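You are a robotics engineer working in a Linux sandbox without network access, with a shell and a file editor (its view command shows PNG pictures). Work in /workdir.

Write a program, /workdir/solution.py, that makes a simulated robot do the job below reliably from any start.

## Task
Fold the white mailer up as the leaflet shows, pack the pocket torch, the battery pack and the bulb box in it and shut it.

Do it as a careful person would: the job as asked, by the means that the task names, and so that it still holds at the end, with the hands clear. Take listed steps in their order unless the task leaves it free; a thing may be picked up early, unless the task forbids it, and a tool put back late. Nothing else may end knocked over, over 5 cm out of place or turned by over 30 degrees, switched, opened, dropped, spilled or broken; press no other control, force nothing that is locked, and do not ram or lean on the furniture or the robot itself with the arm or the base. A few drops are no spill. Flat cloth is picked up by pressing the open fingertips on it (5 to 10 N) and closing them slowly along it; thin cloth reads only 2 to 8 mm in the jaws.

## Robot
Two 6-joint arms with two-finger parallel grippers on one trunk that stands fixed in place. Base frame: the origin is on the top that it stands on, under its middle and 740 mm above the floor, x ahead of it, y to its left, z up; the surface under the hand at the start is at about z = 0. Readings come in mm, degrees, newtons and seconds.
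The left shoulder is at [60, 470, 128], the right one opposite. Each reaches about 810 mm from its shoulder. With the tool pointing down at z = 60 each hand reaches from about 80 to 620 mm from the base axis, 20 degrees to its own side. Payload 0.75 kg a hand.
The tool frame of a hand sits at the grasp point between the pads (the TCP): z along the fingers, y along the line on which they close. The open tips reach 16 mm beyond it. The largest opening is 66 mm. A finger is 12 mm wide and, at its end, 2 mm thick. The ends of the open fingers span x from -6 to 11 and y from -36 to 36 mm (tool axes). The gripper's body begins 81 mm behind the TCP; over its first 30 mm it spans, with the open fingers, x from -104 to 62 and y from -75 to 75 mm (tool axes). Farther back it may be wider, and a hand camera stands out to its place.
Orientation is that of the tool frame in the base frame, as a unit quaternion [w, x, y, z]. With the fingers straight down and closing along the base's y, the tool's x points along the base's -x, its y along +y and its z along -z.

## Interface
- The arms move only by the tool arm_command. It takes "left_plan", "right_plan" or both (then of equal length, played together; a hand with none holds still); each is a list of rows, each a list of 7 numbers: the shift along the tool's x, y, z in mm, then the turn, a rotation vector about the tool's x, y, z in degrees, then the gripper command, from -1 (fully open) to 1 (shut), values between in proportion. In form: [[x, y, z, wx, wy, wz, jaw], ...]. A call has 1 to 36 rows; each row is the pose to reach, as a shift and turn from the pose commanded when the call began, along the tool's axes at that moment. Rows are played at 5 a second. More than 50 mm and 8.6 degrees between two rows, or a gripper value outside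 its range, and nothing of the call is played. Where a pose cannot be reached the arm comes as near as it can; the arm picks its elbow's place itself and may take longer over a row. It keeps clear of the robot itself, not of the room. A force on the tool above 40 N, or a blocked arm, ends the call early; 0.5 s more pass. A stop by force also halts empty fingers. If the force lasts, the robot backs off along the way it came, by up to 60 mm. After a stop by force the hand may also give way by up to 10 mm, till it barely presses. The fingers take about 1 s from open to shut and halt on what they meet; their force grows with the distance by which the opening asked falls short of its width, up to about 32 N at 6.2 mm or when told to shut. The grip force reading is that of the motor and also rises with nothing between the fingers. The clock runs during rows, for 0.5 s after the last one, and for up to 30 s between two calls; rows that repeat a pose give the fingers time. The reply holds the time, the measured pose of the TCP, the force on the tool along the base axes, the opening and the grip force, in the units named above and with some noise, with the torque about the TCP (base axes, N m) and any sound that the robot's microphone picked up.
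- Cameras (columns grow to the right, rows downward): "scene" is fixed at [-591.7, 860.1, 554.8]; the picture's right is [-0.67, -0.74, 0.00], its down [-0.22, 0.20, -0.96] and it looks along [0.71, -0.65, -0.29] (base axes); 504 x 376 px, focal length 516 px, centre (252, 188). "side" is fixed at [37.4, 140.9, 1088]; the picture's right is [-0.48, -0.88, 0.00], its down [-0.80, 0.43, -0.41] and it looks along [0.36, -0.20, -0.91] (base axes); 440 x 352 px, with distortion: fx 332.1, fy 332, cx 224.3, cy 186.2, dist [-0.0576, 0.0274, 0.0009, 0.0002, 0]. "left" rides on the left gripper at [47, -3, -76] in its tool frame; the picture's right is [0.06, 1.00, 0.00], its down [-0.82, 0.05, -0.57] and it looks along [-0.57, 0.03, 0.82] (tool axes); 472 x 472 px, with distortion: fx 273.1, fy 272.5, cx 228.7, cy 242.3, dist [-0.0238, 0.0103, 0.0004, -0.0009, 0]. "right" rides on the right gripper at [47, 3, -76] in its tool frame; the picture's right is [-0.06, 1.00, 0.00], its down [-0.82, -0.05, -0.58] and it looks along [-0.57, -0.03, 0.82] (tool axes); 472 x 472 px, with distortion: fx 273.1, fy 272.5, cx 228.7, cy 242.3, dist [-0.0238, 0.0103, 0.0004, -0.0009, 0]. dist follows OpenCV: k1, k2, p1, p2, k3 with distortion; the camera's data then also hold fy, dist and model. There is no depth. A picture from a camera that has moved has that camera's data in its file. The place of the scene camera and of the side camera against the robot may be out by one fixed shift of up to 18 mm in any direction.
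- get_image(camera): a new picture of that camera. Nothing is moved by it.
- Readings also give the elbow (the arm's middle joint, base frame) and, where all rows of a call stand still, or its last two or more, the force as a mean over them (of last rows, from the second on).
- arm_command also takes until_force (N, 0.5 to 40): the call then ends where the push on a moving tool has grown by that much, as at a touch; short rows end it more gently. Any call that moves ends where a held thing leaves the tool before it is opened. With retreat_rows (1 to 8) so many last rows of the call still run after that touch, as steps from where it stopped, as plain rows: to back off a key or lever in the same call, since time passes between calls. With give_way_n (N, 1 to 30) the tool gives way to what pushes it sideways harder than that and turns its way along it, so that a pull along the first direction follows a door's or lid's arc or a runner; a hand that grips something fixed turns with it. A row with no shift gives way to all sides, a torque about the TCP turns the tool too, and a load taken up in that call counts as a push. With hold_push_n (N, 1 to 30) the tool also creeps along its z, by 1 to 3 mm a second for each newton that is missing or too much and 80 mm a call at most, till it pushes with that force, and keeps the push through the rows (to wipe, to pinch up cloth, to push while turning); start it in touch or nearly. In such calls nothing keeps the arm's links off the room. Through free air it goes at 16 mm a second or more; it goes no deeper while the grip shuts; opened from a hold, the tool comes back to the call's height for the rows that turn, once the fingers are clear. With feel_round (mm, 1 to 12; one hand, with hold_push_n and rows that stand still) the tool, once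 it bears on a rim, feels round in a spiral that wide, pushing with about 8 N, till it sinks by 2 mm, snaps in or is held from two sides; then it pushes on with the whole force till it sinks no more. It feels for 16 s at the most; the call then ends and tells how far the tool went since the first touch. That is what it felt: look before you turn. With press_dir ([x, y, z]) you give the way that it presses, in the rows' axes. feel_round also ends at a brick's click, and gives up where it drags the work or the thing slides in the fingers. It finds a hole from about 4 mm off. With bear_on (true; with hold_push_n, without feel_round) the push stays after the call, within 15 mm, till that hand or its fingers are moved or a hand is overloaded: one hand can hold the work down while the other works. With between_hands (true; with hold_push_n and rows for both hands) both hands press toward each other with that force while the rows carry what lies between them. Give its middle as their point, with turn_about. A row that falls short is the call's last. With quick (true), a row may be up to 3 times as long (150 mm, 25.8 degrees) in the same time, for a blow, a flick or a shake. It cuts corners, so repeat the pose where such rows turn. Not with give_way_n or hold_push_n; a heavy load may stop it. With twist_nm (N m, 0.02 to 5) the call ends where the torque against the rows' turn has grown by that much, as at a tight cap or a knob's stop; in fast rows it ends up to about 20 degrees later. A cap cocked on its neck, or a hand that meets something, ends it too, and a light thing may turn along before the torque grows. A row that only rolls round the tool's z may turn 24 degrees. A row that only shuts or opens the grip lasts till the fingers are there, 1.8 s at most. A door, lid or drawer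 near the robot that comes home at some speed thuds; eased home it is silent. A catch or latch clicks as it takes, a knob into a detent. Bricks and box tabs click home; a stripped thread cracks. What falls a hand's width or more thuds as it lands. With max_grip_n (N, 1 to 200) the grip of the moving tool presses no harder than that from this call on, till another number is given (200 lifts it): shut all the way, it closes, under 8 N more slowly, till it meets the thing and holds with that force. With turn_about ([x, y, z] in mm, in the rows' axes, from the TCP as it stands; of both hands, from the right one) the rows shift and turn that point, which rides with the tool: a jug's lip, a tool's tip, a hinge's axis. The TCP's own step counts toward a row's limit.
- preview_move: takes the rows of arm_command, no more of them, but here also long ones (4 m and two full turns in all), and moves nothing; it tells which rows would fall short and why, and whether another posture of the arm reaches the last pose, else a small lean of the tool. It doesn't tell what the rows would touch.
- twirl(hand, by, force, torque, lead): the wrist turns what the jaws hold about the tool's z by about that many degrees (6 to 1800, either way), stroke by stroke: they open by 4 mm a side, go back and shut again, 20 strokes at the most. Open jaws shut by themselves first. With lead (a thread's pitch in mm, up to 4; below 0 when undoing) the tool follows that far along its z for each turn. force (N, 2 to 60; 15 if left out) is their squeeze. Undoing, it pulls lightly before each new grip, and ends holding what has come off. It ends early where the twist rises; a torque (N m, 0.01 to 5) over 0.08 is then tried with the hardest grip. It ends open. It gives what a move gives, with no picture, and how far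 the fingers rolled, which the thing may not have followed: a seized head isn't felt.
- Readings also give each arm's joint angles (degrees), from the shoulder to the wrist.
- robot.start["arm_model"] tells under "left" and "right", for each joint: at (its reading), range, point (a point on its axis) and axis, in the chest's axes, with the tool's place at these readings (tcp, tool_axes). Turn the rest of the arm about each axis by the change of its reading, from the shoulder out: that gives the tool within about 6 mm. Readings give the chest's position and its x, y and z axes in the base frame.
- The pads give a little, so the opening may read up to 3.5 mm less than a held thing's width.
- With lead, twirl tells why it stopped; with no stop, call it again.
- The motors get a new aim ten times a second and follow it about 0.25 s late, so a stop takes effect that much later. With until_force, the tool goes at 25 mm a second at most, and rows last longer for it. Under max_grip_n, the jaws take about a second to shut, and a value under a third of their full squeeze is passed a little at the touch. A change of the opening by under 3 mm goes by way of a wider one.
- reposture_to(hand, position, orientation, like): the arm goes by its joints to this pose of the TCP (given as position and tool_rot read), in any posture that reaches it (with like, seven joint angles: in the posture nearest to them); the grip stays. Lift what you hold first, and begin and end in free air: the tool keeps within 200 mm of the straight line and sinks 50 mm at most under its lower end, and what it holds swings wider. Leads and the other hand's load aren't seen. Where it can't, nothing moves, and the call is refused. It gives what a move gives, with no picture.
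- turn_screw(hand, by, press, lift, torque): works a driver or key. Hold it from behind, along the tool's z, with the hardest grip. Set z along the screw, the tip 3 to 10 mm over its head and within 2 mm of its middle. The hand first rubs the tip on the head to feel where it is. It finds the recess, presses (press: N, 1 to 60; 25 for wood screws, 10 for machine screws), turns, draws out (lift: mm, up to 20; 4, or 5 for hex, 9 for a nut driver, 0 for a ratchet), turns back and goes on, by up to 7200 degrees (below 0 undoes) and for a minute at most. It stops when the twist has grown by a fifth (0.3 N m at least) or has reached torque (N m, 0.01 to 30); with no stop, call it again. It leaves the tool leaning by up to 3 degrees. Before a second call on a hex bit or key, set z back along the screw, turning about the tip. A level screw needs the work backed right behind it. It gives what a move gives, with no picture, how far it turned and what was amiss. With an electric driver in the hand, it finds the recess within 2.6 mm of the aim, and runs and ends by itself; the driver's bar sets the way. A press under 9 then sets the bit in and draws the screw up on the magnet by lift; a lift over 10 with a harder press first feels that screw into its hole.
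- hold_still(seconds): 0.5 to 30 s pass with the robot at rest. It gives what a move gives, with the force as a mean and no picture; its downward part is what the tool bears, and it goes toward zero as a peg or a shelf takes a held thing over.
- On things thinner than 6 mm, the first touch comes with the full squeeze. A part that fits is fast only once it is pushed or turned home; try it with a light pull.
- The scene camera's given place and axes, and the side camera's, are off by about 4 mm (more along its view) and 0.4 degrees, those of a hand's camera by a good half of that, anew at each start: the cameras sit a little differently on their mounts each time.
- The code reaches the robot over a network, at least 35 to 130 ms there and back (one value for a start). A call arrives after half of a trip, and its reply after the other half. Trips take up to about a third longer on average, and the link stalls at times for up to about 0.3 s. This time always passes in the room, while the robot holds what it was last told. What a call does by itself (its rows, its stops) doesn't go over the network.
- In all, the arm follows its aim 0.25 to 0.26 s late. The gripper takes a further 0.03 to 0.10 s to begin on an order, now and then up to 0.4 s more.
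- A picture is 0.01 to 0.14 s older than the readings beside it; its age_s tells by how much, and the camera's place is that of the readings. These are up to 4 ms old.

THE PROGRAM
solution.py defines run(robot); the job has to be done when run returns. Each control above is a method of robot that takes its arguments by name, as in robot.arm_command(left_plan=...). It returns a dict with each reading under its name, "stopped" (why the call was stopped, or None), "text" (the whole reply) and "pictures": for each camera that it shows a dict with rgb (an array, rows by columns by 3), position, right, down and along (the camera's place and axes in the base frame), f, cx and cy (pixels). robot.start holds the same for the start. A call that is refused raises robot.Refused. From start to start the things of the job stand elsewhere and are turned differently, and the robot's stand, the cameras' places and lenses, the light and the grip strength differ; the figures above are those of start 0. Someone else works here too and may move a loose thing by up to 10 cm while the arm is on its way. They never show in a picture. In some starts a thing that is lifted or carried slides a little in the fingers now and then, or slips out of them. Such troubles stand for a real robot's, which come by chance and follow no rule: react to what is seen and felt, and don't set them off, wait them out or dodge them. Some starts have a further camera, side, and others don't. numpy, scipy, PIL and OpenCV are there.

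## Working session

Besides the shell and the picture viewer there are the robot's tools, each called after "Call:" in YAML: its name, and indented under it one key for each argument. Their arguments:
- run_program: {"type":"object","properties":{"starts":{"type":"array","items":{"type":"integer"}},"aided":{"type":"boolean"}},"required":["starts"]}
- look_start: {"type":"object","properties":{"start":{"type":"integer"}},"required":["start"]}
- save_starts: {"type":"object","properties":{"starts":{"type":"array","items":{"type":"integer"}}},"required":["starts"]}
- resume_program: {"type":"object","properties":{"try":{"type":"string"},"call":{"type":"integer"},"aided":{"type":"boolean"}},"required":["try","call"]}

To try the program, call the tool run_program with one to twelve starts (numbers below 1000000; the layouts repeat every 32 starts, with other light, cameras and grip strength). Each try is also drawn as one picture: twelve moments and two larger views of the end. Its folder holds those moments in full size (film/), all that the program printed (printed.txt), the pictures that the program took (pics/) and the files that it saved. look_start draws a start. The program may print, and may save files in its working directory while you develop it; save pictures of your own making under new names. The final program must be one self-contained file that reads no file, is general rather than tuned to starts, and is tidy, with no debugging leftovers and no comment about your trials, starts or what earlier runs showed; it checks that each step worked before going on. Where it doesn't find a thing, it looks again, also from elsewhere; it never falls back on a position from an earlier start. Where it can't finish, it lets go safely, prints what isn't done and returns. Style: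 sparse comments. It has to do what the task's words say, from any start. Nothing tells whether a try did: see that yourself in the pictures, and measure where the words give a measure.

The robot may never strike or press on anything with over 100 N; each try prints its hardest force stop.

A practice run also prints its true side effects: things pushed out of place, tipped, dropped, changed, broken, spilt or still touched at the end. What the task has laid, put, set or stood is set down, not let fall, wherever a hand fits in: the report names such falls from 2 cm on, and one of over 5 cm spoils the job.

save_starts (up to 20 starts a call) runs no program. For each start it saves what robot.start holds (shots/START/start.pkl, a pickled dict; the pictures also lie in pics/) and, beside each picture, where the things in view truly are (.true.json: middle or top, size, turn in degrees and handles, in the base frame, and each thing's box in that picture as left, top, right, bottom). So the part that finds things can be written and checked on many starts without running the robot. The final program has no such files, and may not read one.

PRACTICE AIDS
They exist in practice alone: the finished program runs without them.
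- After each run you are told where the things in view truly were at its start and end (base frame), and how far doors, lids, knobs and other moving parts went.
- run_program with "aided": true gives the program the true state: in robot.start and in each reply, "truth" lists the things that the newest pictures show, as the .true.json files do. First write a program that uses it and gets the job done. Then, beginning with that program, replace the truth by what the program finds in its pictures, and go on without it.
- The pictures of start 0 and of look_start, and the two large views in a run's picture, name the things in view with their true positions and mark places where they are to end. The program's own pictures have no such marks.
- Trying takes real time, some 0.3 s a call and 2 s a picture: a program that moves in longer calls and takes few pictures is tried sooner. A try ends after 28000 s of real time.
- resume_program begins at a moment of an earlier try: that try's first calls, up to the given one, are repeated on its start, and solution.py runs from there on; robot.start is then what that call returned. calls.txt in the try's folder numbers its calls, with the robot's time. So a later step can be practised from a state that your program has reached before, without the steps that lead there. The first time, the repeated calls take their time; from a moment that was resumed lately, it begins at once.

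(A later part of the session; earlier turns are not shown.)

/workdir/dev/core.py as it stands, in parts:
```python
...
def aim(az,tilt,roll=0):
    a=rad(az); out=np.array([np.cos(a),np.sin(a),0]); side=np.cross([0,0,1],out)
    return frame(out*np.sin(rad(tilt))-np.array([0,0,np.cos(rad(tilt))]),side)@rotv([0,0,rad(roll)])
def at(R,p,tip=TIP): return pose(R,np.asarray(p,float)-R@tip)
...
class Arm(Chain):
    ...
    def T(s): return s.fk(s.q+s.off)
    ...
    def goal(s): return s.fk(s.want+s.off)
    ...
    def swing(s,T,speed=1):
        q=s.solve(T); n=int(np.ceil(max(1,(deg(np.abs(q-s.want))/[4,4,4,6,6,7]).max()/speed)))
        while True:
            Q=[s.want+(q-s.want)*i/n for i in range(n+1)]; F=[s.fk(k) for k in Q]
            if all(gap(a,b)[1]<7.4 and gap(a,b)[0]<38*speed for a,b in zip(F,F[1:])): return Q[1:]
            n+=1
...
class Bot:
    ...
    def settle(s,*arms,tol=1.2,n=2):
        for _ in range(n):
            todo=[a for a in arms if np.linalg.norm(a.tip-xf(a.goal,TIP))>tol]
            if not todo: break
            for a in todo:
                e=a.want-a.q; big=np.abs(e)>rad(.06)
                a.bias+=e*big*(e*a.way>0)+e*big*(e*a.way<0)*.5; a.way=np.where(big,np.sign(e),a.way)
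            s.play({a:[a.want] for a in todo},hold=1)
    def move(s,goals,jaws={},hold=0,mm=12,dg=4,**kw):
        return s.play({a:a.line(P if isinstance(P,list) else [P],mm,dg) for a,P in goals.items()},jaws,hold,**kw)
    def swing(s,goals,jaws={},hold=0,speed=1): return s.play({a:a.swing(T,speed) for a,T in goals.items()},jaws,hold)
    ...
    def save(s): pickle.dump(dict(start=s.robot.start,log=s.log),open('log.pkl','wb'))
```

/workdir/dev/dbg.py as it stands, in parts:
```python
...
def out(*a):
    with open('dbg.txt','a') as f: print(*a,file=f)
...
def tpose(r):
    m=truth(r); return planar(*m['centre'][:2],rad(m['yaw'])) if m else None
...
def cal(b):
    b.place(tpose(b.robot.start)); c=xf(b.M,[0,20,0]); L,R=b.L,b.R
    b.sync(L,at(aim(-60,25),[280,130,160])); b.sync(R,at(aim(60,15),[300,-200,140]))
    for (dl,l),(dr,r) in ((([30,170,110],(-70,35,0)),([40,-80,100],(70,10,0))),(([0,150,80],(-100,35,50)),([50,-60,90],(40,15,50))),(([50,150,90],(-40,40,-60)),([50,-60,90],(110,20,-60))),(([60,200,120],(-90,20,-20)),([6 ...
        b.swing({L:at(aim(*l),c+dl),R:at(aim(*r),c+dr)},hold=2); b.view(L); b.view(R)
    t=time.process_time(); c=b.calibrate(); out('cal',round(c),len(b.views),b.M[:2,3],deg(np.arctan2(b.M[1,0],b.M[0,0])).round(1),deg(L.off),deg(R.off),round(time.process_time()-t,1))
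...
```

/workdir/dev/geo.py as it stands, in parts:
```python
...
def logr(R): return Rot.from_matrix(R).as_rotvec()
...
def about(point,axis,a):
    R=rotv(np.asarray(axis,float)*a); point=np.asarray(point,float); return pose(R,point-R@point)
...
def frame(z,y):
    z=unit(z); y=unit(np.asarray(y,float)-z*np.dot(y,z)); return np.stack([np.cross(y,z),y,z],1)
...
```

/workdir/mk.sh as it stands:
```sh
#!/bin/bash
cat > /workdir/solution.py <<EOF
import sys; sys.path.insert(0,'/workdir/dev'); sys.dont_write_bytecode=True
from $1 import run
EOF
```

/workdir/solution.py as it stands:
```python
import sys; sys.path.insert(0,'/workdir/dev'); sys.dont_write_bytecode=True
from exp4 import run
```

View /workdir/pics/a.png

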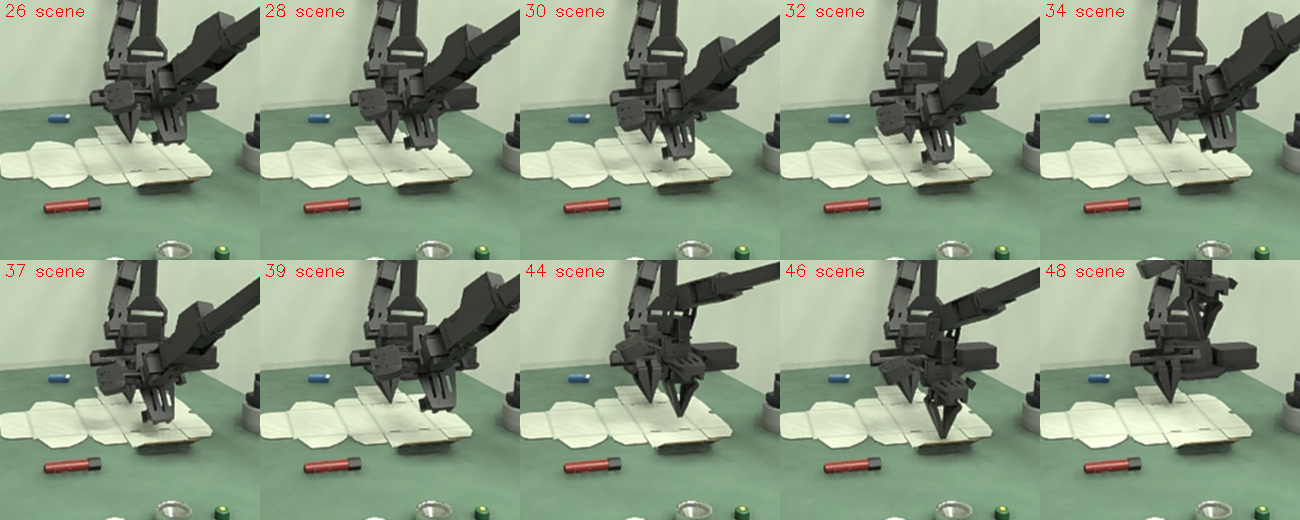

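```bash
cd /workdir/dev; python3 - <<'EOF'
import pickle,json,glob
import numpy as np
for f in sorted(glob.glob('/workdir/shots/*/pics/*.true.json')):
    for t in json.load(open(f))['things']:
        if 'leaflet' in t['name']: print(f.split('/')[3],f.split('/')[-1][4:9],t['name'],t['centre'],t['size'],t['yaw'],t['tilt'])
s=pickle.load(open('/workdir/shots/0/start.pkl','rb')); print(s['arm_model']['right']['range'])
EOF
head -3 ../runs/015*/calls.txt
cat > exp5.py <<'EOF'
from dbg import *
def run(robot):
    b=Bot(robot); L,R=b.L,b.R
    try:
        cal(b); M=b.M; b.swing({L:at(aim(-60,20),[280,200,150])})
        def tr(tag):
            m=tpose(b.log[-1]['r']); I=inv(M)
            out(tag,(I@m)[:2,3],deg(logr((I@m)[:3,:3])[2]).round(),'| tip',xf(I,R.tip),deg(logr(R.T[:3,:3]@R.goal[:3,:3].T)),'F',R.force,np.array(b.r['right_torque'])*10)
        for p,jaw,depth in (((0,20),-1,5),((0,20),-1,10),((155,0),-1,6)):
            M=tpose(b.r); Rg=aim(180,0,0) if p[0] else aim(180,0,45)
            G=lambda a,z,dx=0:M@about([0,20,0],[0,0,1],rad(a))@at(Rg,[p[0],p[1]+dx,z])
            b.swing({R:G(0,25)},{R:jaw}); b.settle(R); b.move({R:G(0,3-depth)},mm=6); tr('press')
            b.move({R:[G(a,3-depth) for a in range(0,-21,-5)]},dg=3); tr('-20')
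            b.move({R:[G(-20+a,3-depth,a*2) for a in range(0,21,5)]},dg=3); tr('0 +40mm')
            b.move({R:G(0,3-depth,0)}); tr('0')
            b.move({R:G(0,40)}); tr('up')
    finally: b.save()
EOF
python3 fake.py exp5 22 2>&1 | tail -3; cd ..; ./mk.sh exp5
```

```text
17 left. work light leaflet [646.0, 565.0, 133.0] [420.0, 193.0, 265.0] -90.0 0
17 right work light leaflet [646.0, 565.0, 133.0] [420.0, 193.0, 265.0] -90.0 0
17 scene work light leaflet [646.0, 565.0, 133.0] [420.0, 193.0, 265.0] -90.0 0
17 side. work light leaflet [646.0, 565.0, 133.0] [420.0, 193.0, 265.0] -90.0 0
31337 left. mailer leaflet [556.0, -115.0, 133.0] [420.0, 193.0, 265.0] -77.0 0
31337 right mailer leaflet [556.0, -115.0, 133.0] [420.0, 193.0, 265.0] -77.0 0
31337 scene mailer leaflet [556.0, -115.0, 133.0] [420.0, 193.0, 265.0] -77.0 0
31337 side. mailer leaflet [556.0, -115.0, 133.0] [420.0, 193.0, 265.0] -77.0 0
9 left. mailer leaflet [556.0, -115.0, 133.0] [420.0, 193.0, 265.0] -77.0 0
9 right mailer leaflet [556.0, -115.0, 133.0] [420.0, 193.0, 265.0] -77.0 0
9 scene mailer leaflet [556.0, -115.0, 133.0] [420.0, 193.0, 265.0] -77.0 0
9 side. mailer leaflet [556.0, -115.0, 133.0] [420.0, 193.0, 265.0] -77.0 0
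[[-175.0, 175.0], [-104.0, 70.0], [0.0, 0.0], [2.0, 178.0], [-175.0, 175.0], [-105.0, 126.0], [-175.0, 175.0]]
1 1.9 s reposture_to
2 3.5 s reposture_to
3 5.2 s arm_command
    G=lambda a,z,dx=0:M@about([0,20,0],[0,0,1],rad(a))@at(Rg,[p[0],p[1]+dx,z])
                      ~^~~~~~~~~~~~~~~~~~~~~~~~~~~~~~~
ValueError: matmul: Input operand 0 does not have enough dimensions (has 0, gufunc core with signature (n?,k),(k,m?)->(n?,m?) requires 1)
```

Call:
run_program:
  starts: [22]
  aided: true

```text
start 22: the program ran to its end; ended at 58 s after 33 calls; force stops 0; side effects: none; picture: runs/016_start22/film.png
truly, at the start (base frame, mm): white mailer middle [209.0, -131.0, 2.0], turned -94.0 degrees; pocket torch middle [409.0, 81.0, 9.0], turned 174.0 degrees; white mailer inside top [213.0, -131.0, 3.0], turned -94.0 degrees; battery pack middle [303.0, -429.0, 8.0], turned 161.0 degrees; bulb box middle [581.0, -428.0, 8.0], turned 178.0 degrees; lens disc middle [408.0, 435.0, 9.0], turned -90.0 degrees; reflector cup middle [328.0, 435.0, 12.0], turned -90.0 degrees; driver block middle [503.0, 440.0, 13.0], turned -90.0 degrees; lens disc middle [408.0, 360.0, 9.0], turned -90.0 degrees; alloy thumb nut middle [483.0, 380.0, 9.0], turned 90.0 degrees; reflector cup middle [328.0, 360.0, 12.0], turned -90.0 degrees; lamp module middle [258.0, 435.0, 8.0], turned -90.0 degrees; lamp module middle [258.0, 360.0, 8.0], turned -90.0 degrees; lens disc middle [408.0, 285.0, 9.0], turned -90.0 degrees; alloy thumb nut middle [533.0, 335.0, 9.0], turned 90.0 degrees; reflector cup middle [328.0, 285.0, 12.0], turned -90.0 degrees
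truly, at the end (base frame, mm): white mailer middle [224.0, -127.0, 2.0], turned -80.0 degrees; pocket torch middle [409.0, 81.0, 9.0], turned 174.0 degrees; white mailer inside top [228.0, -127.0, 3.0], turned -80.0 degrees; battery pack middle [303.0, -429.0, 8.0], turned 161.0 degrees; bulb box middle [581.0, -428.0, 8.0], turned 178.0 degrees; white mailer right wall top middle [251.0, -280.0, 2.0], turned to -0.2 degrees (shut 90.0, open 0.0); white mailer right inner wall middle [257.0, -314.0, 2.0], turned to 0.2 degrees (shut 90.0, open 0.0); white mailer right outer wall middle [245.0, -245.0, 2.0], turned to 0.0 degrees (shut 90.0, open 0.0); white mailer right front ear middle [161.0, -248.0, 2.0], turned to 0.0 degrees (shut 90.0, open 0.0); white mailer right back ear middle [324.0, -220.0, 2.0], turned to 0.0 degrees (shut 90.0, open 0.0); lamp module middle [258.0, 285.0, 8.0], turned -90.0 degrees; white mailer front wall middle [142.0, -142.0, 2.0], turned to 0.2 degrees (shut 90.0, open 0.0); reflector cup middle [328.0, 285.0, 12.0], turned -90.0 degrees; white mailer back wall middle [307.0, -113.0, 2.0], turned to -0.0 degrees (shut 90.0, open 0.0); white mailer right lid wing middle [405.0, -197.0, 2.0], turned to 0.1 degrees (shut 90.0, open 0.0); lens disc middle [408.0, 285.0, 9.0], turned -90.0 degrees
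truly, parts that move: white mailer left inner wall turns from 90 (shut) to 0 (open) degrees: 0 at the start, 0 to 0 on the way, 0 at the end; white mailer left wall top turns from 90 (shut) to 0 (open) degrees: 0 at the start, 0 to 0 on the way, -0 at the end; white mailer left outer wall turns from 90 (shut) to 0 (open) degrees: -0 at the start, -0 to 0.5 on the way, -0 at the end; white mailer left back ear turns from 90 (shut) to 0 (open) degrees: 0 at the start, 0 to 0.4 on the way, 0.4 at the end; white mailer left lid wing turns from 90 (shut) to 0 (open) degrees: 0 at the start, 0 to 0.2 on the way, 0.2 at the end; white mailer left front ear turns from 90 (shut) to 0 (open) degrees: -0 at the start, -0 to -0 on the way, -0 at the end; white mailer right back ear turns from 90 (shut) to 0 (open) degrees: 0 at the start, 0 to 0 on the way, 0 at the end; white mailer back wall turns from 90 (shut) to 0 (open) degrees: -0 at the start, -0.1 to 0.1 on the way, -0 at the end
```

```bash
cd /workdir; cat runs/016*/dbg.txt runs/016*/printed.txt
```

```text
cal 12 8 [ 210.9 -131.6] -93.4 [-0.6 -0.6  0.3  1.5  0.   3.8] [ 1.3 -0.1 -0.4 -1.8 -1.6  2.4] 0.2
press [0. 0.] 0.0 | tip [ 0.3 20.4  2.5] [-0.  -0.4  0.1] F [-0.2 -0.6 14. ] [-5.9 -1.1 -0.5]
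-20 [ 1.3 -3.9] 0.0 | tip [-3.1 26.1  3.1] [ 1.  -1.   0.9] F [5.  4.5 6.5] [-3.4 -1.3  2.5]
0 +40mm [ 1.  29.1] 7.0 | tip [-3.9 54.7  3.4] [ 0.4 -0.2  0.3] F [-7.4 -5.4 10.5] [-3.  -1.  -2.5]
0 [1.4 8.1] 6.0 | tip [-1.  26.9  2.8] [ 0.5 -0.9 -0. ] F [5.7 4.1 3.9] [-2.  -1.   1.4]
up [1.5 7.1] 6.0 | tip [ 0.  20.4 39.7] [-0.1 -0.4 -0.2] F [ 0.5 -0.1 -4.2] [0.6 0.1 0.4]
press [0. 0.] 0.0 | tip [ 0.3 21.4  2.8] [ 0.  -0.4 -0. ] F [-2.6 -3.7 23.1] [-8.9 -2.8 -2.5]
-20 [ 1. -0.] 0.0 | tip [-4.6 30.5  3.4] [ 1.8 -1.8  1. ] F [ 5.   5.  12.2] [-4.9 -2.2  3.6]
0 +40mm [-2.  30.1] 6.0 | tip [-7.4 54.2  3.4] [ 0.7 -0.4  0.2] F [-9.  -4.3 16.1] [-5.6 -2.  -3.3]
0 [2.3 7.9] 6.0 | tip [-1.7 31.3  2.7] [ 1.2 -1.5 -0.2] F [6.9 2.9 9.1] [-3.6 -2.7  1.9]
up [2.2 5.9] 6.0 | tip [ 0.7 20.3 39.3] [-0.3 -0.2  0.2] F [ 1.2 -1.3 -3.6] [ 0.9 -0.3  1. ]
press [0. 0.] 0.0 | tip [157.1   0.3   4. ] [-0.2 -0.3  0. ] F [-7.6 -6.7 33.2] [-3.5 -1.2 -1.4]
-20 [-20.3  -8.2] -11.0 | tip [137.7 -42.4   4. ] [ 1.1 -1.5  0. ] F [ 6.3 -1.7 12.8] [-0.5  4.   1.7]
0 +40mm [-12.2  20.9] 5.0 | tip [147.6  37.3   4.1] [ 1.  -0.1  0.2] F [-12.   -1.3  22.5] [-0.8  1.7 -1.4]
0 [-8.4  5.2] 2.0 | tip [152.4   9.7   4.9] [ 1.4 -1.9  0. ] F [7.7 1.7 9.3] [-1.7  3.1  0.8]
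up [-7.6  3.1] 2.0 | tip [154.3  -0.6  40.7] [ 0.1 -0.3 -0. ] F [ 0.1 -0.4 -3.5] [ 0.2 -0.2 -0.1]
```

```bash
mkdir -p /workdir/src && cd /workdir/src && cat > a_geo.py <<'EOF'
"""Folds the white mailer, packs the torch, the battery pack and the bulb box, and shuts it."""
import itertools

import cv2
import numpy as np
from scipy.ndimage import gaussian_filter, map_coordinates
from scipy.optimize import least_squares
from scipy.spatial.distance import cdist
from scipy.spatial.transform import Rotation

rad, deg, norm = np.radians, np.degrees, np.linalg.norm
EX, EY, EZ = np.eye(3)


class Trouble(Exception):
    pass


# ---------------------------------------------------------------- geometry

def sin(a):
    return np.sin(rad(a))


def cos(a):
    return np.cos(rad(a))


def wrap(a):
    return (a + 180) % 360 - 180


def unit(v):
    return np.asarray(v, float) / norm(v)


def rot(v):
    return cv2.Rodrigues(rad(np.asarray(v, float)))[0]


def rotvec(R):
    return deg(Rotation.from_matrix(R).as_rotvec())


def pose(R=None, p=(0, 0, 0)):
    T = np.eye(4)
    T[:3, 3] = p
    if R is not None:
        T[:3, :3] = R
    return T


def inv(T):
    return pose(T[:3, :3].T, -T[:3, :3].T @ T[:3, 3])


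def apply(T, P):
    return np.asarray(P, float) @ T[:3, :3].T + T[:3, 3]


def about(point, turn):
    R = rot(turn)
    return pose(R, point - R @ point)


def planar(x, y, yaw):
    return pose(rot([0, 0, yaw]), (x, y, 0))


def yaw_of(T):
    return deg(np.arctan2(T[1, 0], T[0, 0]))


def raised(T, dz):
    return pose(None, (0, 0, dz)) @ T


def blend(A, B, t):
    return pose(A[:3, :3] @ rot(t * rotvec(A[:3, :3].T @ B[:3, :3])), A[:3, 3] + t * (B[:3, 3] - A[:3, 3]))


def delta(A, B):
    return np.r_[B[:3, 3] - A[:3, 3], rotvec(B[:3, :3] @ A[:3, :3].T)]


def nudge(T, d):
    return pose(rot(d[3:]) @ T[:3, :3], T[:3, 3] + d[:3])


def gap(A, B):
    d = delta(A, B)
    return norm(d[:3]), norm(d[3:])


def axes(z, y):
    z = unit(z)
    y = unit(y - z * np.dot(y, z))
    return np.stack([np.cross(y, z), y, z], 1)


def aim(azimuth, tilt, roll=0):
    """Tool pointing down, tilted toward the azimuth, closing across it at roll 0."""
    return rot([0, 0, azimuth]) @ rot([0, 180 - tilt, 0]) @ rot([0, 0, roll])


def tool(R, point, opening=0, finger=0, reach=16):
    """Tool pose that puts a fingertip (finger = +1 or -1), or the middle between them, at the point."""
    return pose(R, point - R @ [4, finger * opening / 2, reach])


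def read_pose(reply, hand):
    w, x, y, z = reply[hand + '_tool_rot']
    return pose(Rotation.from_quat([x, y, z, w]).as_matrix(), reply[hand + '_position'])


def camera_pose(cam):
    U, _, V = np.linalg.svd(np.stack([cam['right'], cam['down'], cam['along']], 1))
    return pose(U @ V, cam['position'])


def project(cam, P):
    z = np.maximum(P[..., 2], 1e-3)
    x, y = P[..., 0] / z, P[..., 1] / z
    k = cam.get('dist', np.zeros(5))
    r2 = np.minimum(x * x + y * y, 3)
    g = 1 + k[0] * r2 + k[1] * r2 ** 2 + k[4] * r2 ** 3
    u = x * g + 2 * k[2] * x * y + k[3] * (r2 + 2 * x * x)
    v = y * g + k[2] * (r2 + 2 * y * y) + 2 * k[3] * x * y
    return np.stack([cam['f'] * u + cam['cx'], cam.get('fy', cam['f']) * v + cam['cy']], -1)


def sample(image, uv, order=1, outside=None):
    mode = dict(mode='nearest') if outside is None else dict(mode='constant', cval=outside)
    return map_coordinates(image, [uv[..., 1], uv[..., 0]], order=order, **mode)


EOF
cat > b_model.py <<'EOF'
# ---------------------------------------------------------------- the mailer
# Its frame: origin under the middle of the floor, y toward the lid; '+' and '-' are the ends along x.

CARD = 3.0


def mirrored(points):
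    return [(-x, y) for x, y in points[::-1]]


def arc(x, y, r, a0, a1, n):
    return [(x + r * cos(a), y + r * sin(a)) for a in np.linspace(a0, a1, n)]


def make_panels():
    """name: (parent, a point of the crease, the way out across it, outline)"""
    corner = [(72, 217.2), *arc(50, 252, 22, 0, 90, 5)]
    panels = {
        'floor': (None, (0, 0), (1, 0), [(-88.3, -52.5), (88.3, -52.5), (88.3, 52.5), (-88.3, 52.5)]),
        'front': ('floor', (0, -52.5), (0, -1),
                  [(-85, -115), *arc(0, -115, 11, 180, 0, 7), (85, -115), (85, -52.5), (-85, -52.5)]),
        'back': ('floor', (0, 52.5), (0, 1), [(-85, 52.5), (85, 52.5), (85, 115.5), (-85, 115.5)]),
        'lid': ('back', (0, 115.5), (0, 1), [(-77, 115.5), (77, 115.5), (77, 217.2), (-77, 217.2)]),
        'tuck': ('lid', (0, 217.2), (0, 1), corner + mirrored(corner))}
    ear = [(85, 56.3), (130, 56.3), (133, 59.5), (133, 97.3), (109, 111), (85, 113.2)]
    wing = [(77, 118.4), (86, 119.5), (97, 124.4), (109, 133.8), (120, 145.8), (130.8, 161), (130.8, 191), (77, 210.5)]
    ends = {
        'back ear': ('back', (85, 52.5), ear),
        'front ear': ('front', (85, -52.5), [(x, -y) for x, y in ear[::-1]]),
        'wing': ('lid', (77, 115.5), wing),
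        'outer': ('floor', (88.3, 0), [(88.3, -53.2), (151.2, -53.2), (151.2, 53.2), (88.3, 53.2)]),
        'rim': ('outer', (151.2, 0), [(151.2, -49), (158.3, -49), (158.3, 49), (151.2, 49)]),
        'inner': ('rim', (158.3, 0), [(158.3, -49), (219, -46.3), (219, 46.3), (158.3, 49)])}
    for s, mark in ((1, '+'), (-1, '-')):
        for name, (parent, (x, y), outline) in ends.items():
            parent += mark if parent in ends else ''
            panels[name + mark] = (parent, (s * x, y), (s, 0), outline if s > 0 else mirrored(outline))
    return {name: (parent, pose(axes(EZ, np.cross(EZ, [*way, 0])), (*point, CARD / 2)), np.array(outline, float))
            for name, (parent, point, way, outline) in panels.items()}


PANELS = make_panels()
SLOTS = [np.array([(-2.3, -11.5), (-2.3, 11.5), (2.3, 11.5), (2.3, -11.5)]) + (x, y)
         for x in (-81.7, 81.7) for y in (-27.6, 27.6)]
MARK = {1: '+', -1: '-'}


def panel_poses(angles):
    poses = {}
    for name, (parent, H, _) in PANELS.items():
        poses[name] = poses[parent] @ about(H[:3, 3], -angles.get(name, 0) * H[:3, 1]) if parent else np.eye(4)
    return poses


def crease(name, angles):
    """Frame on a crease: x runs on from the parent panel, y along the crease, z out of the parent's inner face."""
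    parent, H, _ = PANELS[name]
    return panel_poses(angles)[parent] @ H


def inside(outline, xy):
    a, b = outline, np.roll(outline, -1, 0)
    x, y = xy[:, :1], xy[:, 1:2]
    with np.errstate(all='ignore'):
        cross = a[:, 0] + (y - a[:, 1]) * (b[:, 0] - a[:, 0]) / (b[:, 1] - a[:, 1])
        return (((a[:, 1] > y) != (b[:, 1] > y)) & (x < cross)).sum(1) % 2 == 1


def cut_edges():
    """Points along the cut edges: panel number, place and outward normal."""
    rows = []
    for k, (name, (_, _, outline)) in enumerate(PANELS.items()):
        for ring in [outline] + (SLOTS if name == 'floor' else []):
            for a, b in zip(ring, np.roll(ring, -1, 0)):
                t, n = unit(b - a), max(1, int(norm(b - a) / 4))
                rows += [(k, *(a + (b - a) * (i + .5) / n), CARD / 2, t[1], -t[0], 0) for i in range(n)]
    rows = np.array(rows)
    probe = rows[:, 1:3] + rows[:, 4:6] / 2
    joined = np.any([inside(p[2], probe) for p in PANELS.values()], 0) & ~np.any([inside(s, probe) for s in SLOTS], 0)
    return rows[~joined, 0].astype(int), rows[~joined, 1:4], rows[~joined, 4:]


def surface_grid():
    grid = np.mgrid[-216:217:12, -112:275:12].reshape(2, -1).T.astype(float)
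    rows = np.array([(k, x, y, CARD / 2) for k, p in enumerate(PANELS.values()) for x, y in grid[inside(p[2], grid)]])
    return np.r_[rows[:, 0].astype(int), EDGE_PANEL[::2]], np.r_[rows[:, 1:], EDGE_AT[::2]]


EDGE_PANEL, EDGE_AT, EDGE_OUT = cut_edges()
GRID_PANEL, GRID_AT = surface_grid()


def folded(angles, panel, points, w=1):
    T = np.array(list(panel_poses(angles).values()))[panel]
    return np.einsum('nij,nj->ni', T[:, :3, :3], points) + w * T[:, :3, 3]


def hidden(angles, eye, points, panel):
    """Which points lie behind another panel as seen from the eye."""
    out = np.zeros(len(points), bool)
    for k, (name, T) in enumerate(panel_poses(angles).items()):
        e, p = apply(inv(T), eye) - EZ * CARD / 2, apply(inv(T), points) - EZ * CARD / 2
        with np.errstate(all='ignore'):
            t = (e[2] - np.sign(e[2]) * CARD / 2) / (e[2] - p[:, 2])
        near = (panel != k) & (t > 0) & ((1 - t) * norm(p - e, axis=1) > 1)
        out[near] |= inside(PANELS[name][2], (e + (p[near] - e) * t[near, None])[:, :2])
    return out


EOF
cat > c_see.py <<'EOF'
# ---------------------------------------------------------------- pictures

FINGER_OUTLINE = np.array([[19.8, 14.8, -29.7], [9, .25, 16.2], [-.7, -.35, 15.3], [-20.1, 6.05, -24.2]])


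class View:
    """A picture with the camera's pose in the base frame."""

    def __init__(self, cam, C):
        self.cam, self.C = cam, C
        rgb = cam['rgb'].astype(np.float32)
        self.red = gaussian_filter(rgb[..., 0], .7)
        soft = cv2.GaussianBlur(rgb, (0, 0), 1)
        dark = ((soft.max(2) < 95) & (soft[..., 1] < 1.17 * soft[..., 0] + 4)).astype(np.uint8)
        block = np.ones((11, 11), np.uint8)
        self.robot = cv2.dilate(cv2.morphologyEx(dark, cv2.MORPH_OPEN, block), block)

    def edges(self, C, angles, reach):
        """Seeks the step from the white face to what is beside it, across each cut edge in sight."""
        up = folded(angles, EDGE_PANEL, np.tile(EZ, (len(EDGE_AT), 1)), 0)
        facing = ((C[:3, 3] - folded(angles, EDGE_PANEL, EDGE_AT)) * up).sum(1)
        local = EDGE_AT + np.sign(facing)[:, None] * EZ * CARD / 2
        P, out = folded(angles, EDGE_PANEL, local), folded(angles, EDGE_PANEL, EDGE_OUT, 0)
        Pc = apply(inv(C), P)
        uv = project(self.cam, Pc)
        t = project(self.cam, apply(inv(C), P + np.cross(up, out) / 2)) - uv
        n = t[:, ::-1] * [1, -1] / (norm(t, axis=1)[:, None] + 1e-9)
        n *= np.sign(((project(self.cam, apply(inv(C), P + out / 2)) - uv) * n).sum(1))[:, None]
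        ok = (Pc[:, 2] > 20) & (np.abs(facing) > .15 * norm(Pc, axis=1)) & (sample(self.robot, uv, 0, 1) == 0)
        ok[ok] = ~hidden(angles, C[:3, 3], P[ok], EDGE_PANEL[ok])
        uv, n = uv[ok], n[ok]
        s = np.arange(-reach - 1, reach + 1.01, .5)
        line = uv[:, None] + n[:, None] * s[:, None]
        profile, s = sample(self.red, line), s[2:-2]
        step = (profile[:, :-4] - profile[:, 4:]) * (sample(self.robot, line, 0, 1)[:, 2:-2] == 0)
        j = ((np.minimum(step, 60) + .2 * step) * (1 - .5 * (s / reach) ** 2)).argmax(1).clip(1, len(s) - 2)
        a, b, c = (step[np.arange(len(j)), j + k] for k in (-1, 0, 1))
        offset = s[j] + .5 * np.clip((a - c) / (2 * (a - 2 * b + c) - 1e-6), -1, 1)
        return EDGE_PANEL[ok], local[ok], n, (uv * n).sum(1) + offset, (b > 22) & (a > 0) & (c > 0)


class Fit:
    """Fits the mailer's place, the free creases (name: spread in degrees) and small camera errors to views."""

    def __init__(self, views, M, angles, free=(), slide=(8, 8, 3), camera=(.8, .25), reaches=(16, 10, 6, 4, 3)):
        free = dict(free)
        spread = np.r_[slide, list(free.values()), np.tile(np.repeat(camera, 3), len(views))]
        x, k = np.zeros(len(spread)), 3 + len(free)

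        def state(x):
            v = x * spread
            place = M @ planar(*v[:3])
            bent = {**angles, **{name: angles.get(name, 0) + d for name, d in zip(free, v[3:])}}
            return place, bent, [nudge(inv(place) @ w.C, d) for w, d in zip(views, v[k:].reshape(-1, 6))]

        def errors(x):
            _, bent, cams = state(x)
            return np.concatenate([(project(w.cam, apply(inv(C), folded(bent, panel, P))) * n).sum(1) - target
                                   for w, C, (panel, P, n, target, _) in zip(views, cams, found)])

        for reach in reaches:
            _, bent, cams = state(x)
            found = [w.edges(C, bent, reach) for w, C in zip(views, cams)]
            clear = np.concatenate([f[4] for f in found])
            for _ in range(3):
                r = errors(x)
                J = np.stack([(errors(x + 1e-3 * e) - r) * 1e3 for e in np.eye(len(x))], 1)
                weight = clear / (1 + (5 * r / reach) ** 2) * (2 / reach) ** 2
                A = J.T @ (J * weight[:, None]) + np.eye(len(x))
                x = x - np.linalg.solve(A, J.T @ (weight * r) + x)
        self.M, self.angles, self.cameras = state(x)
        self.covariance = np.linalg.inv(A) * np.outer(spread, spread)
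        self.doubt = dict(zip(free, np.sqrt(np.diag(self.covariance))[3:]))
        matched, panel = clear & (np.abs(errors(x)) < 1.2), np.concatenate([f[0] for f in found])
        self.matched, self.share = matched.sum(), matched.sum() / max(1, len(matched))
        self.support = {name: (matched[panel == i].sum(), (panel == i).sum()) for i, name in enumerate(PANELS)}


def camera_shift(views, mount):
    """How far a hand's camera sits from its given place, from the outlines of the open fingers."""
    points, ways = [], []
    for side in (-1, 1):
        f = (FINGER_OUTLINE + [0, 33, 0]) * [1, side, 1]
        for k, parts in enumerate((np.linspace(.3, .93, 8), (.3, .5, .7), np.linspace(.07, .9, 8))):
            points += [f[k] + (f[k + 1] - f[k]) * t for t in parts]
            ways += [unit(f[k + 1] - f[k]) * side] * len(parts)
    points, shift = np.array(points), np.zeros(3)
    image = gaussian_filter(np.max([w.cam['rgb'][..., 1] for w in views], 0).astype(np.float32), .7)

    def pixels(P):
        return project(views[0].cam, apply(inv(mount), P))

    for reach in (22, 14, 8, 4, 3):
        uv = pixels(points - shift)
        t = pixels(points + ways - shift) - uv
        n = t[:, ::-1] * [-1, 1] / norm(t, axis=1)[:, None]
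        s = np.arange(-reach - 1, reach + 1.01, .25)
        profile = sample(image, uv[:, None] + n[:, None] * s[:, None])
        step = (profile[:, 8:] - profile[:, :-8]) * np.sign(np.median(profile[:, -1] - profile[:, 0]))
        step *= np.minimum(profile[:, 8:], profile[:, :-8]) < 110
        target, clear = (uv * n).sum(1) + s[4:-4][step.argmax(1)], step.max(1) > 20
        shift = least_squares(lambda d: np.r_[((pixels(points - d) * n).sum(1) - target) * clear, d / 2.5],
                              shift, loss='cauchy', f_scale=reach / 5).x
    return shift


EOF
cat > d_arm.py <<'EOF'
# ---------------------------------------------------------------- arms

JOINTS = [0, 1, 3, 4, 5, 6]
UPPER_ARM, FOREARM, HAND = np.array([59.55, 0, 300]), 300, 199.7
JOINT_DRAG = np.array([.33, .57, .42, .18, .1, .3])      # degrees that a joint trails its command
JOINT_GIVE = np.array([0, .152, .147, .9, .45, 0])       # degrees a N m
BODY = np.array([[0, -48, -103, 27], [0, 0, -108, 30], [0, 48, -103, 27], [-42, 0, -110, 26], [-78, 0, -108, 27],
                 [48, 0, -82, 15], [0, 0, -155, 35], [0, 0, -200, 40]], float)
FINGER = np.array([[4, 1, 11, 6], [3, 3, -2, 11], [1, 6, -22, 18], [0, 8, -52, 26]], float)


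class Arm:
    """Joint angles are as read; adding offset to them gives the true posture."""

    def __init__(self, start, name):
        model = start['arm_model'][name]
        self.name, self.limits = name, np.array(model['range'])[JOINTS]
        self.root, self.sense = model['point'][1] + np.round(start['chest position']), np.sign(model['axis'][0][2])
        self.offset, self.bias, self.way = np.zeros((3, 6))
        self.mount = self.given_mount = inv(read_pose(start, name)) @ camera_pose(start['pictures'][name])
        self.read(start)
        self.want, self.sent, self.opening = self.q, None, self.width

    def links(self, q):
        A = rot(EZ * self.sense * q[0])
        B, C = A @ rot(EY * q[1]), A @ rot(EY * (q[1] + q[2]))
        D = C @ rot(EZ * self.sense * q[3])
        R = D @ rot(EY * q[4]) @ rot(EZ * self.sense * q[5])
        elbow = self.root + B @ UPPER_ARM
        wrist = elbow + C[:, 2] * FOREARM
        turn_axes = [self.sense * EZ, A[:, 1], A[:, 1], self.sense * C[:, 2], D[:, 1], self.sense * R[:, 2]]
        return pose(R, wrist + R[:, 2] * HAND), elbow, wrist, turn_axes

    def true_pose(self, q):
        return self.links(q + self.offset)[0]

    def postures(self, T):
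        """Both wrist postures for a pose, and how much the arm falls short of it."""
        w = T[:3, 3] - T[:3, 2] * HAND - self.root
        d, u, lean = norm(w), norm(UPPER_ARM), deg(np.arctan2(UPPER_ARM[0], UPPER_ARM[2]))
        turn = deg(np.arctan2(w[1], w[0]))
        bend = deg(np.arccos(np.clip((d * d - u * u - FOREARM ** 2) / (2 * u * FOREARM), -1, 1)))
        lift = deg(np.arccos(w[2] / d) - np.arctan2(FOREARM * sin(bend), u + FOREARM * cos(bend))) - lean
        W = (rot(EZ * turn) @ rot(EY * (lift + bend + lean))).T @ T[:3, :3]
        a, b, c = deg([np.arctan2(W[1, 2], W[0, 2]), np.arccos(np.clip(W[2, 2], -1, 1)), np.arctan2(W[2, 1], -W[2, 0])])
        s = self.sense
        return [np.array([s * turn, lift, bend + lean, wrap(s * a + k), b * cos(k), wrap(s * c + k)])
                for k in (0, 180)], d - u - FOREARM + 8

    def as_read(self, T, near):
        return min(self.postures(T)[0], key=lambda q: np.abs(q - near)[3:].sum())

    def room(self, q):
        return np.minimum(q - self.limits[:, 0], self.limits[:, 1] - q).min()

    def solve(self, T, near):
        q = self.as_read(T, near + self.offset) - self.offset
        if self.postures(T)[1] > 0 or self.room(q) < 2:
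            raise Trouble(f'the {self.name} hand cannot reach {np.round(T[:3, 3])}')
        return q

    def line(self, poses, q, mm, degrees):
        path, A = [q], self.true_pose(q)
        for B in poses:
            n = int(np.ceil(max(1, *np.divide(gap(A, B), (mm, degrees)))))
            for i in range(n):
                path.append(self.solve(blend(A, B, (i + 1) / n), path[-1]))
            A = B
        return np.array(path)

    def read(self, reply):
        self.q = self.as_read(read_pose(reply, self.name), np.array(reply[self.name + '_joint angles'])[JOINTS])
        self.force = np.array(reply.get(self.name + '_mean force', reply[self.name + '_ft_force']))
        self.width = reply[self.name + '_width']

    @property
    def at(self):
        return self.true_pose(self.q)

    @property
    def goal(self):
        return self.true_pose(self.want)

    def command(self, q):
        """The pose to send so that the soft joints come to rest at q."""
        self.way, self.want = np.clip(self.way + (q - self.want) * 10, -1, 1), q
        T, elbow, wrist, turn_axes = self.links(q)
        pivots = [self.root, self.root, elbow, elbow, wrist, wrist]
        masses = [(1, .3 * self.root + .7 * elbow, .8), (2, elbow + (wrist - elbow) / 3, .32),
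                  (3, wrist + (elbow - wrist) / 6, .41), (4, apply(T, [0, 0, -147]), .12), (5, apply(T, [-10, 0, -95]), .7)]
        load = [sum(np.cross(c - pivots[i], EZ * 9.81e-3 * m) @ turn_axes[i] for k, c, m in masses if k >= i)
                for i in range(6)]
        return self.links(q + JOINT_GIVE * load + self.bias + JOINT_DRAG * self.way)[0]

    def spheres(self, q, fingers=True):
        T, elbow, wrist, _ = self.links(q + self.offset)
        parts = [BODY] + [(FINGER + [0, self.opening / 2, 0, 0]) * [1, s, 1, 1] for s in (-1, 1) if fingers]
        hand = np.concatenate(parts)
        arm = [[*(wrist + (elbow - wrist) * t), 36] for t in np.linspace(.2, 1, 5)]
        return np.r_[np.c_[apply(T, hand[:, :3]), hand[:, 3]], arm]


class Rig:
    """Moves both arms and keeps them clear of each other and of what stands about."""

    def __init__(self, robot):
        self.robot = robot
        self.arms = self.left, self.right = [Arm(robot.start, name) for name in ('left', 'right')]
        self.M, self.angles = None, {}
        self.fixtures = np.array([[0, 0, z, 48 if z < 100 else 35] for z in range(20, 700, 40)]
                                 + [[*a.root[:2], z, r] for a in self.arms for z, r in ((0, 95), (90, 65))], float)

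    def other(self, arm):
        return self.right if arm is self.left else self.left

    def call(self, name, **args):
        reply = getattr(self.robot, name)(**args)
        if 'left_position' in reply:
            for arm in self.arms:
                arm.read(reply)
        return reply

    def obstacles(self, arm, card):
        mate = self.other(arm)
        parts = [self.fixtures, mate.spheres(mate.q)]
        if card and self.M is not None:
            P = apply(self.M, folded(self.angles, GRID_PANEL, GRID_AT))
            parts.append(np.c_[P, np.full(len(P), 3)][P[:, 2] > 8])
        return np.concatenate(parts)

    def clearance(self, arm, path, travelling):
        around, out = self.obstacles(arm, travelling), []
        for q in path:
            S = arm.spheres(q, travelling)
            out.append(min((cdist(S[:, :3], around[:, :3]) - S[:, 3:] - around[:, 3]).min(),
                           (S[:, 2] - S[:, 3]).min() - 22, 575 - np.abs(S[:, 1]).max()))
        return np.array(out)

    def choose(self, arm, options):
        """The option (a list of poses) that the arm follows most easily: cost, number and first posture."""
        ranked = []
        for k, poses in enumerate(options):
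            for q in arm.postures(poses[0])[0]:
                try:
                    path = arm.line(poses, q - arm.offset, 25, 8)
                except Trouble:
                    continue
                jump, clear = np.abs(np.diff(path, axis=0)).max(), self.clearance(arm, path, False).min()
                if jump < 40 and clear > -12:
                    cost = (np.abs(path[0] - arm.want).sum() / 60 + max(0, 20 - clear) + max(0, jump - 14)
                            + max(0, 10 - min(map(arm.room, path))) + max(0, 22 - np.abs(path[:, 4]).min()))
                    ranked.append((cost, k, path[0]))
        if not ranked:
            raise Trouble(f'the {arm.name} hand has no way to work at {np.round(options[0][-1][:3, 3])}')
        return min(ranked, key=lambda r: r[0])

    def route(self, arm, q):
        """Postures to pass on the way to q, each leg straight in the joints."""
        def lifted(near):
            found = [[]]
            for dz, back in itertools.product((50, 110, 180), (0, 90)):
                T = raised(arm.true_pose(near), dz)
                T[:2, 3] += back * unit(arm.root[:2] - T[:2, 3])
                try:
                    found.append([arm.solve(T, near)])
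                except Trouble:
                    pass
            return found

        def shortfall(a, b):
            key = a.tobytes() + b.tobytes()
            if key not in legs:
                t = np.linspace(0, 1, int(np.abs(b - a).max() / 6) + 8)
                clear = self.clearance(arm, a + (b - a) * t[:, None], True)
                allowed = np.minimum(20, np.minimum(max(clear[0] - 3, -30) + 200 * t * (clear[0] < 20),
                                                    max(clear[-1] - 3, -30) + 200 * (1 - t) * (clear[-1] < 20)))
                legs[key] = max(0, (allowed - clear).max())
            return legs[key]

        legs, best = {}, (np.inf, None)
        for a, b in sorted(itertools.product(lifted(arm.q), lifted(q)), key=lambda ab: len(ab[0] + ab[1])):
            way = [arm.q, *a, *b, q]
            best = min(best, (sum(map(shortfall, way, way[1:])), way[1:]), key=lambda r: r[0])
            if best[0] == 0:
                break
        return best[1]

    def jump(self, arm, q):
        arm.sent = arm.command(q)
        x, y, z, w = Rotation.from_matrix(arm.sent[:3, :3]).as_quat().tolist()
        reply = self.call('reposture_to', hand=arm.name, position=arm.sent[:3, 3].tolist(), orientation=[w, x, y, z],
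                          like=np.insert(q, 2, 0).tolist())
        return self.went_through(reply)

    def went_through(self, reply):
        if not (reply['stopped'] or 'out of reach' in reply['text'] or 'short by' in reply['text']):
            return True
        for arm in self.arms:
            arm.want, arm.sent = arm.q, None
        return False

    def go(self, arm, options, opening=None):
        """Takes the hand through free air to the start of the best option and returns that option's number."""
        _, k, q = self.choose(arm, options)
        before = arm.opening
        arm.opening = before if opening is None else max(before, opening)
        for step in self.route(arm, q):
            if not self.jump(arm, step):
                raise Trouble(f'the {arm.name} arm was stopped on its way')
        arm.opening = before
        if opening is not None and opening != before:
            self.grip(arm, opening)
        return k

    def play(self, arm, path, openings=None, **extras):
        if arm.sent is None:
            self.jump(arm, arm.q)
        rows, last = [], arm.sent
        for q, opening in zip(path, [arm.opening] * len(path) if openings is None else openings):
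            T = arm.command(q)
            n = int(np.ceil(max(1, *np.divide(gap(last, T), (49, 8.4)))))
            rows += [(blend(last, T, (i + 1) / n), opening) for i in range(n)]
            last, arm.opening = T, opening
        for i in range(0, len(rows), 36):
            steps = [(inv(arm.sent) @ T, opening) for T, opening in rows[i:i + 36]]
            plan = [[*D[:3, 3].tolist(), *rotvec(D[:3, :3]).tolist(), float(1 - opening / 33)] for D, opening in steps]
            arm.sent = rows[i:i + 36][-1][0]
            if not self.went_through(self.call('arm_command', **{arm.name + '_plan': plan}, **extras)):
                return False
        return True

    def move(self, arm, *poses, mm=12, degrees=4, rest=0, **extras):
        path = list(arm.line(poses, arm.want, mm, degrees)[1:])
        return self.play(arm, path + path[-1:] * rest, **extras)

    def grip(self, arm, opening, **extras):
        return self.play(arm, [arm.want], [opening], **extras)

    def settle(self, arm, tolerance=1.0):
        for _ in range(2):
            if gap(arm.at, arm.goal)[0] < tolerance:
                break
            error = arm.want - arm.q
            big = np.abs(error) > .06
            arm.bias += error * big * np.where(error * arm.way > 0, 1, .5)
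            arm.way = np.where(big, np.sign(error), arm.way)
            self.play(arm, [arm.want] * 2)

    def picture(self, arm):
        cam = self.call('get_image', camera=arm.name)['pictures'][arm.name]
        q = arm.as_read(camera_pose(cam) @ inv(arm.given_mount), arm.q)
        view = View(cam, arm.true_pose(q) @ arm.mount)
        view.arm, view.q = arm, q
        return view


EOF
python3 - <<'EOF'
import json
for n in range(32):
    T={t['name']:t for t in json.load(open(f'/workdir/shots/{n}/pics/000_side.true.json'))['things']}
    f=lambda k:('%4d %4d %4d'%(*T[k]['centre'][:2],T[k]['yaw']) if k in T else ' '*14)
    print('%2d'%n,*[f(k)+' |' for k in ('white mailer','pocket torch','battery pack','bulb box')])
EOF
```

```text
 0  230 -233  -92 |  424   51   81 |  329 -509  -26 |  358 -428    8 |
 1  307 -158  167 |  307  119   59 |  308 -503   27 |  391 -470   40 |
 2  247 -228  -22 |  390  185  -54 |  231 -447    1 |  353 -453  112 |
 3  207 -201  -90 |  383  174   20 |  245 -477   49 |  545 -406   41 |
 4  267  -99  158 |  302   99  -64 |  489 -372  115 |  314 -453  -19 |
 5  331 -125  117 |  503  155   72 |  312 -394   18 |  198 -427  177 |
 6  283 -142  -79 |  173  201  -17 |  424 -415  139 |  294 -469  157 |
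 7  253 -169 -102 |  201   99 -114 |  318 -445  100 |  538 -445 -146 |
 8  242 -116   39 |  437  149  155 |  192 -331  -56 |  438 -428   -8 |
 9  175 -313   -5 |  318   93  -18 |  334 -423 -133 |  426 -396   92 |
10  280 -187  -37 |  350  129   81 |  421 -399    4 |  429 -521  -23 |
11  250 -264  -43 |  264  122   -9 |  428 -514  -76 |  496 -287  134 |
12  260 -274  102 |  327  112   44 |  484 -382  121 |  424 -448   13 |
13  256 -268  -32 |  317   92  -81 |  223 -475  175 |  484 -437  155 |
14  251 -169 -141 |  318  127   62 |  215 -424  125 |  493 -443   96 |
15  230  -99  -92 |  414  149  -25 |  416 -280  153 |  313 -386   17 |
16  281 -225  123 |  457   69 -163 |  277 -437  -42 |  340 -510   70 |
17  227 -280   78 |  275   24   68 |  374 -396  -44 |  372 -492   60 |
18  259  -73  106 |  386  130   -5 |  318 -478   93 |  514 -350 -102 |
19  317 -174   53 |  292  118 -129 |  372 -498   64 |  299 -435  -43 |
20  243 -184  176 |  257  221 -165 |  301 -515 -118 |  442 -452   88 |
21  176 -196  -96 |  296  142 -131 |  424 -351   49 |  308 -428  -13 |
22  209 -131  -94 |  409   81  174 |  303 -429  161 |  581 -428  178 |
23  243 -166 -101 |  459  106  136 |  318 -502  118 |  331 -397   11 |
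24  432 -150   98 |  274  133  119 |  527 -466 -116 |  250 -402 -130 |
25  177 -226  -64 |  350   54   78 |  272 -500   88 |  352 -514    7 |
26  319 -171  -83 |  246  139 -173 |  437 -363  -59 |  536 -498 -103 |
27  301 -254   29 |  382   63   65 |  391 -425   63 |  454 -444  -63 |
28  305 -141   84 |  304  148 -122 |  341 -513 -179 |  391 -394   62 |
29  262 -112  180 |  382   66 -145 |  330 -489   -1 |  460 -293  -40 |
30  230 -198  -81 |  428  126   65 |  427 -380 -157 |  498 -505   -7 |
31  239 -272   79 |  338   85  165 |  475 -352   18 |  319 -499   66 |
```

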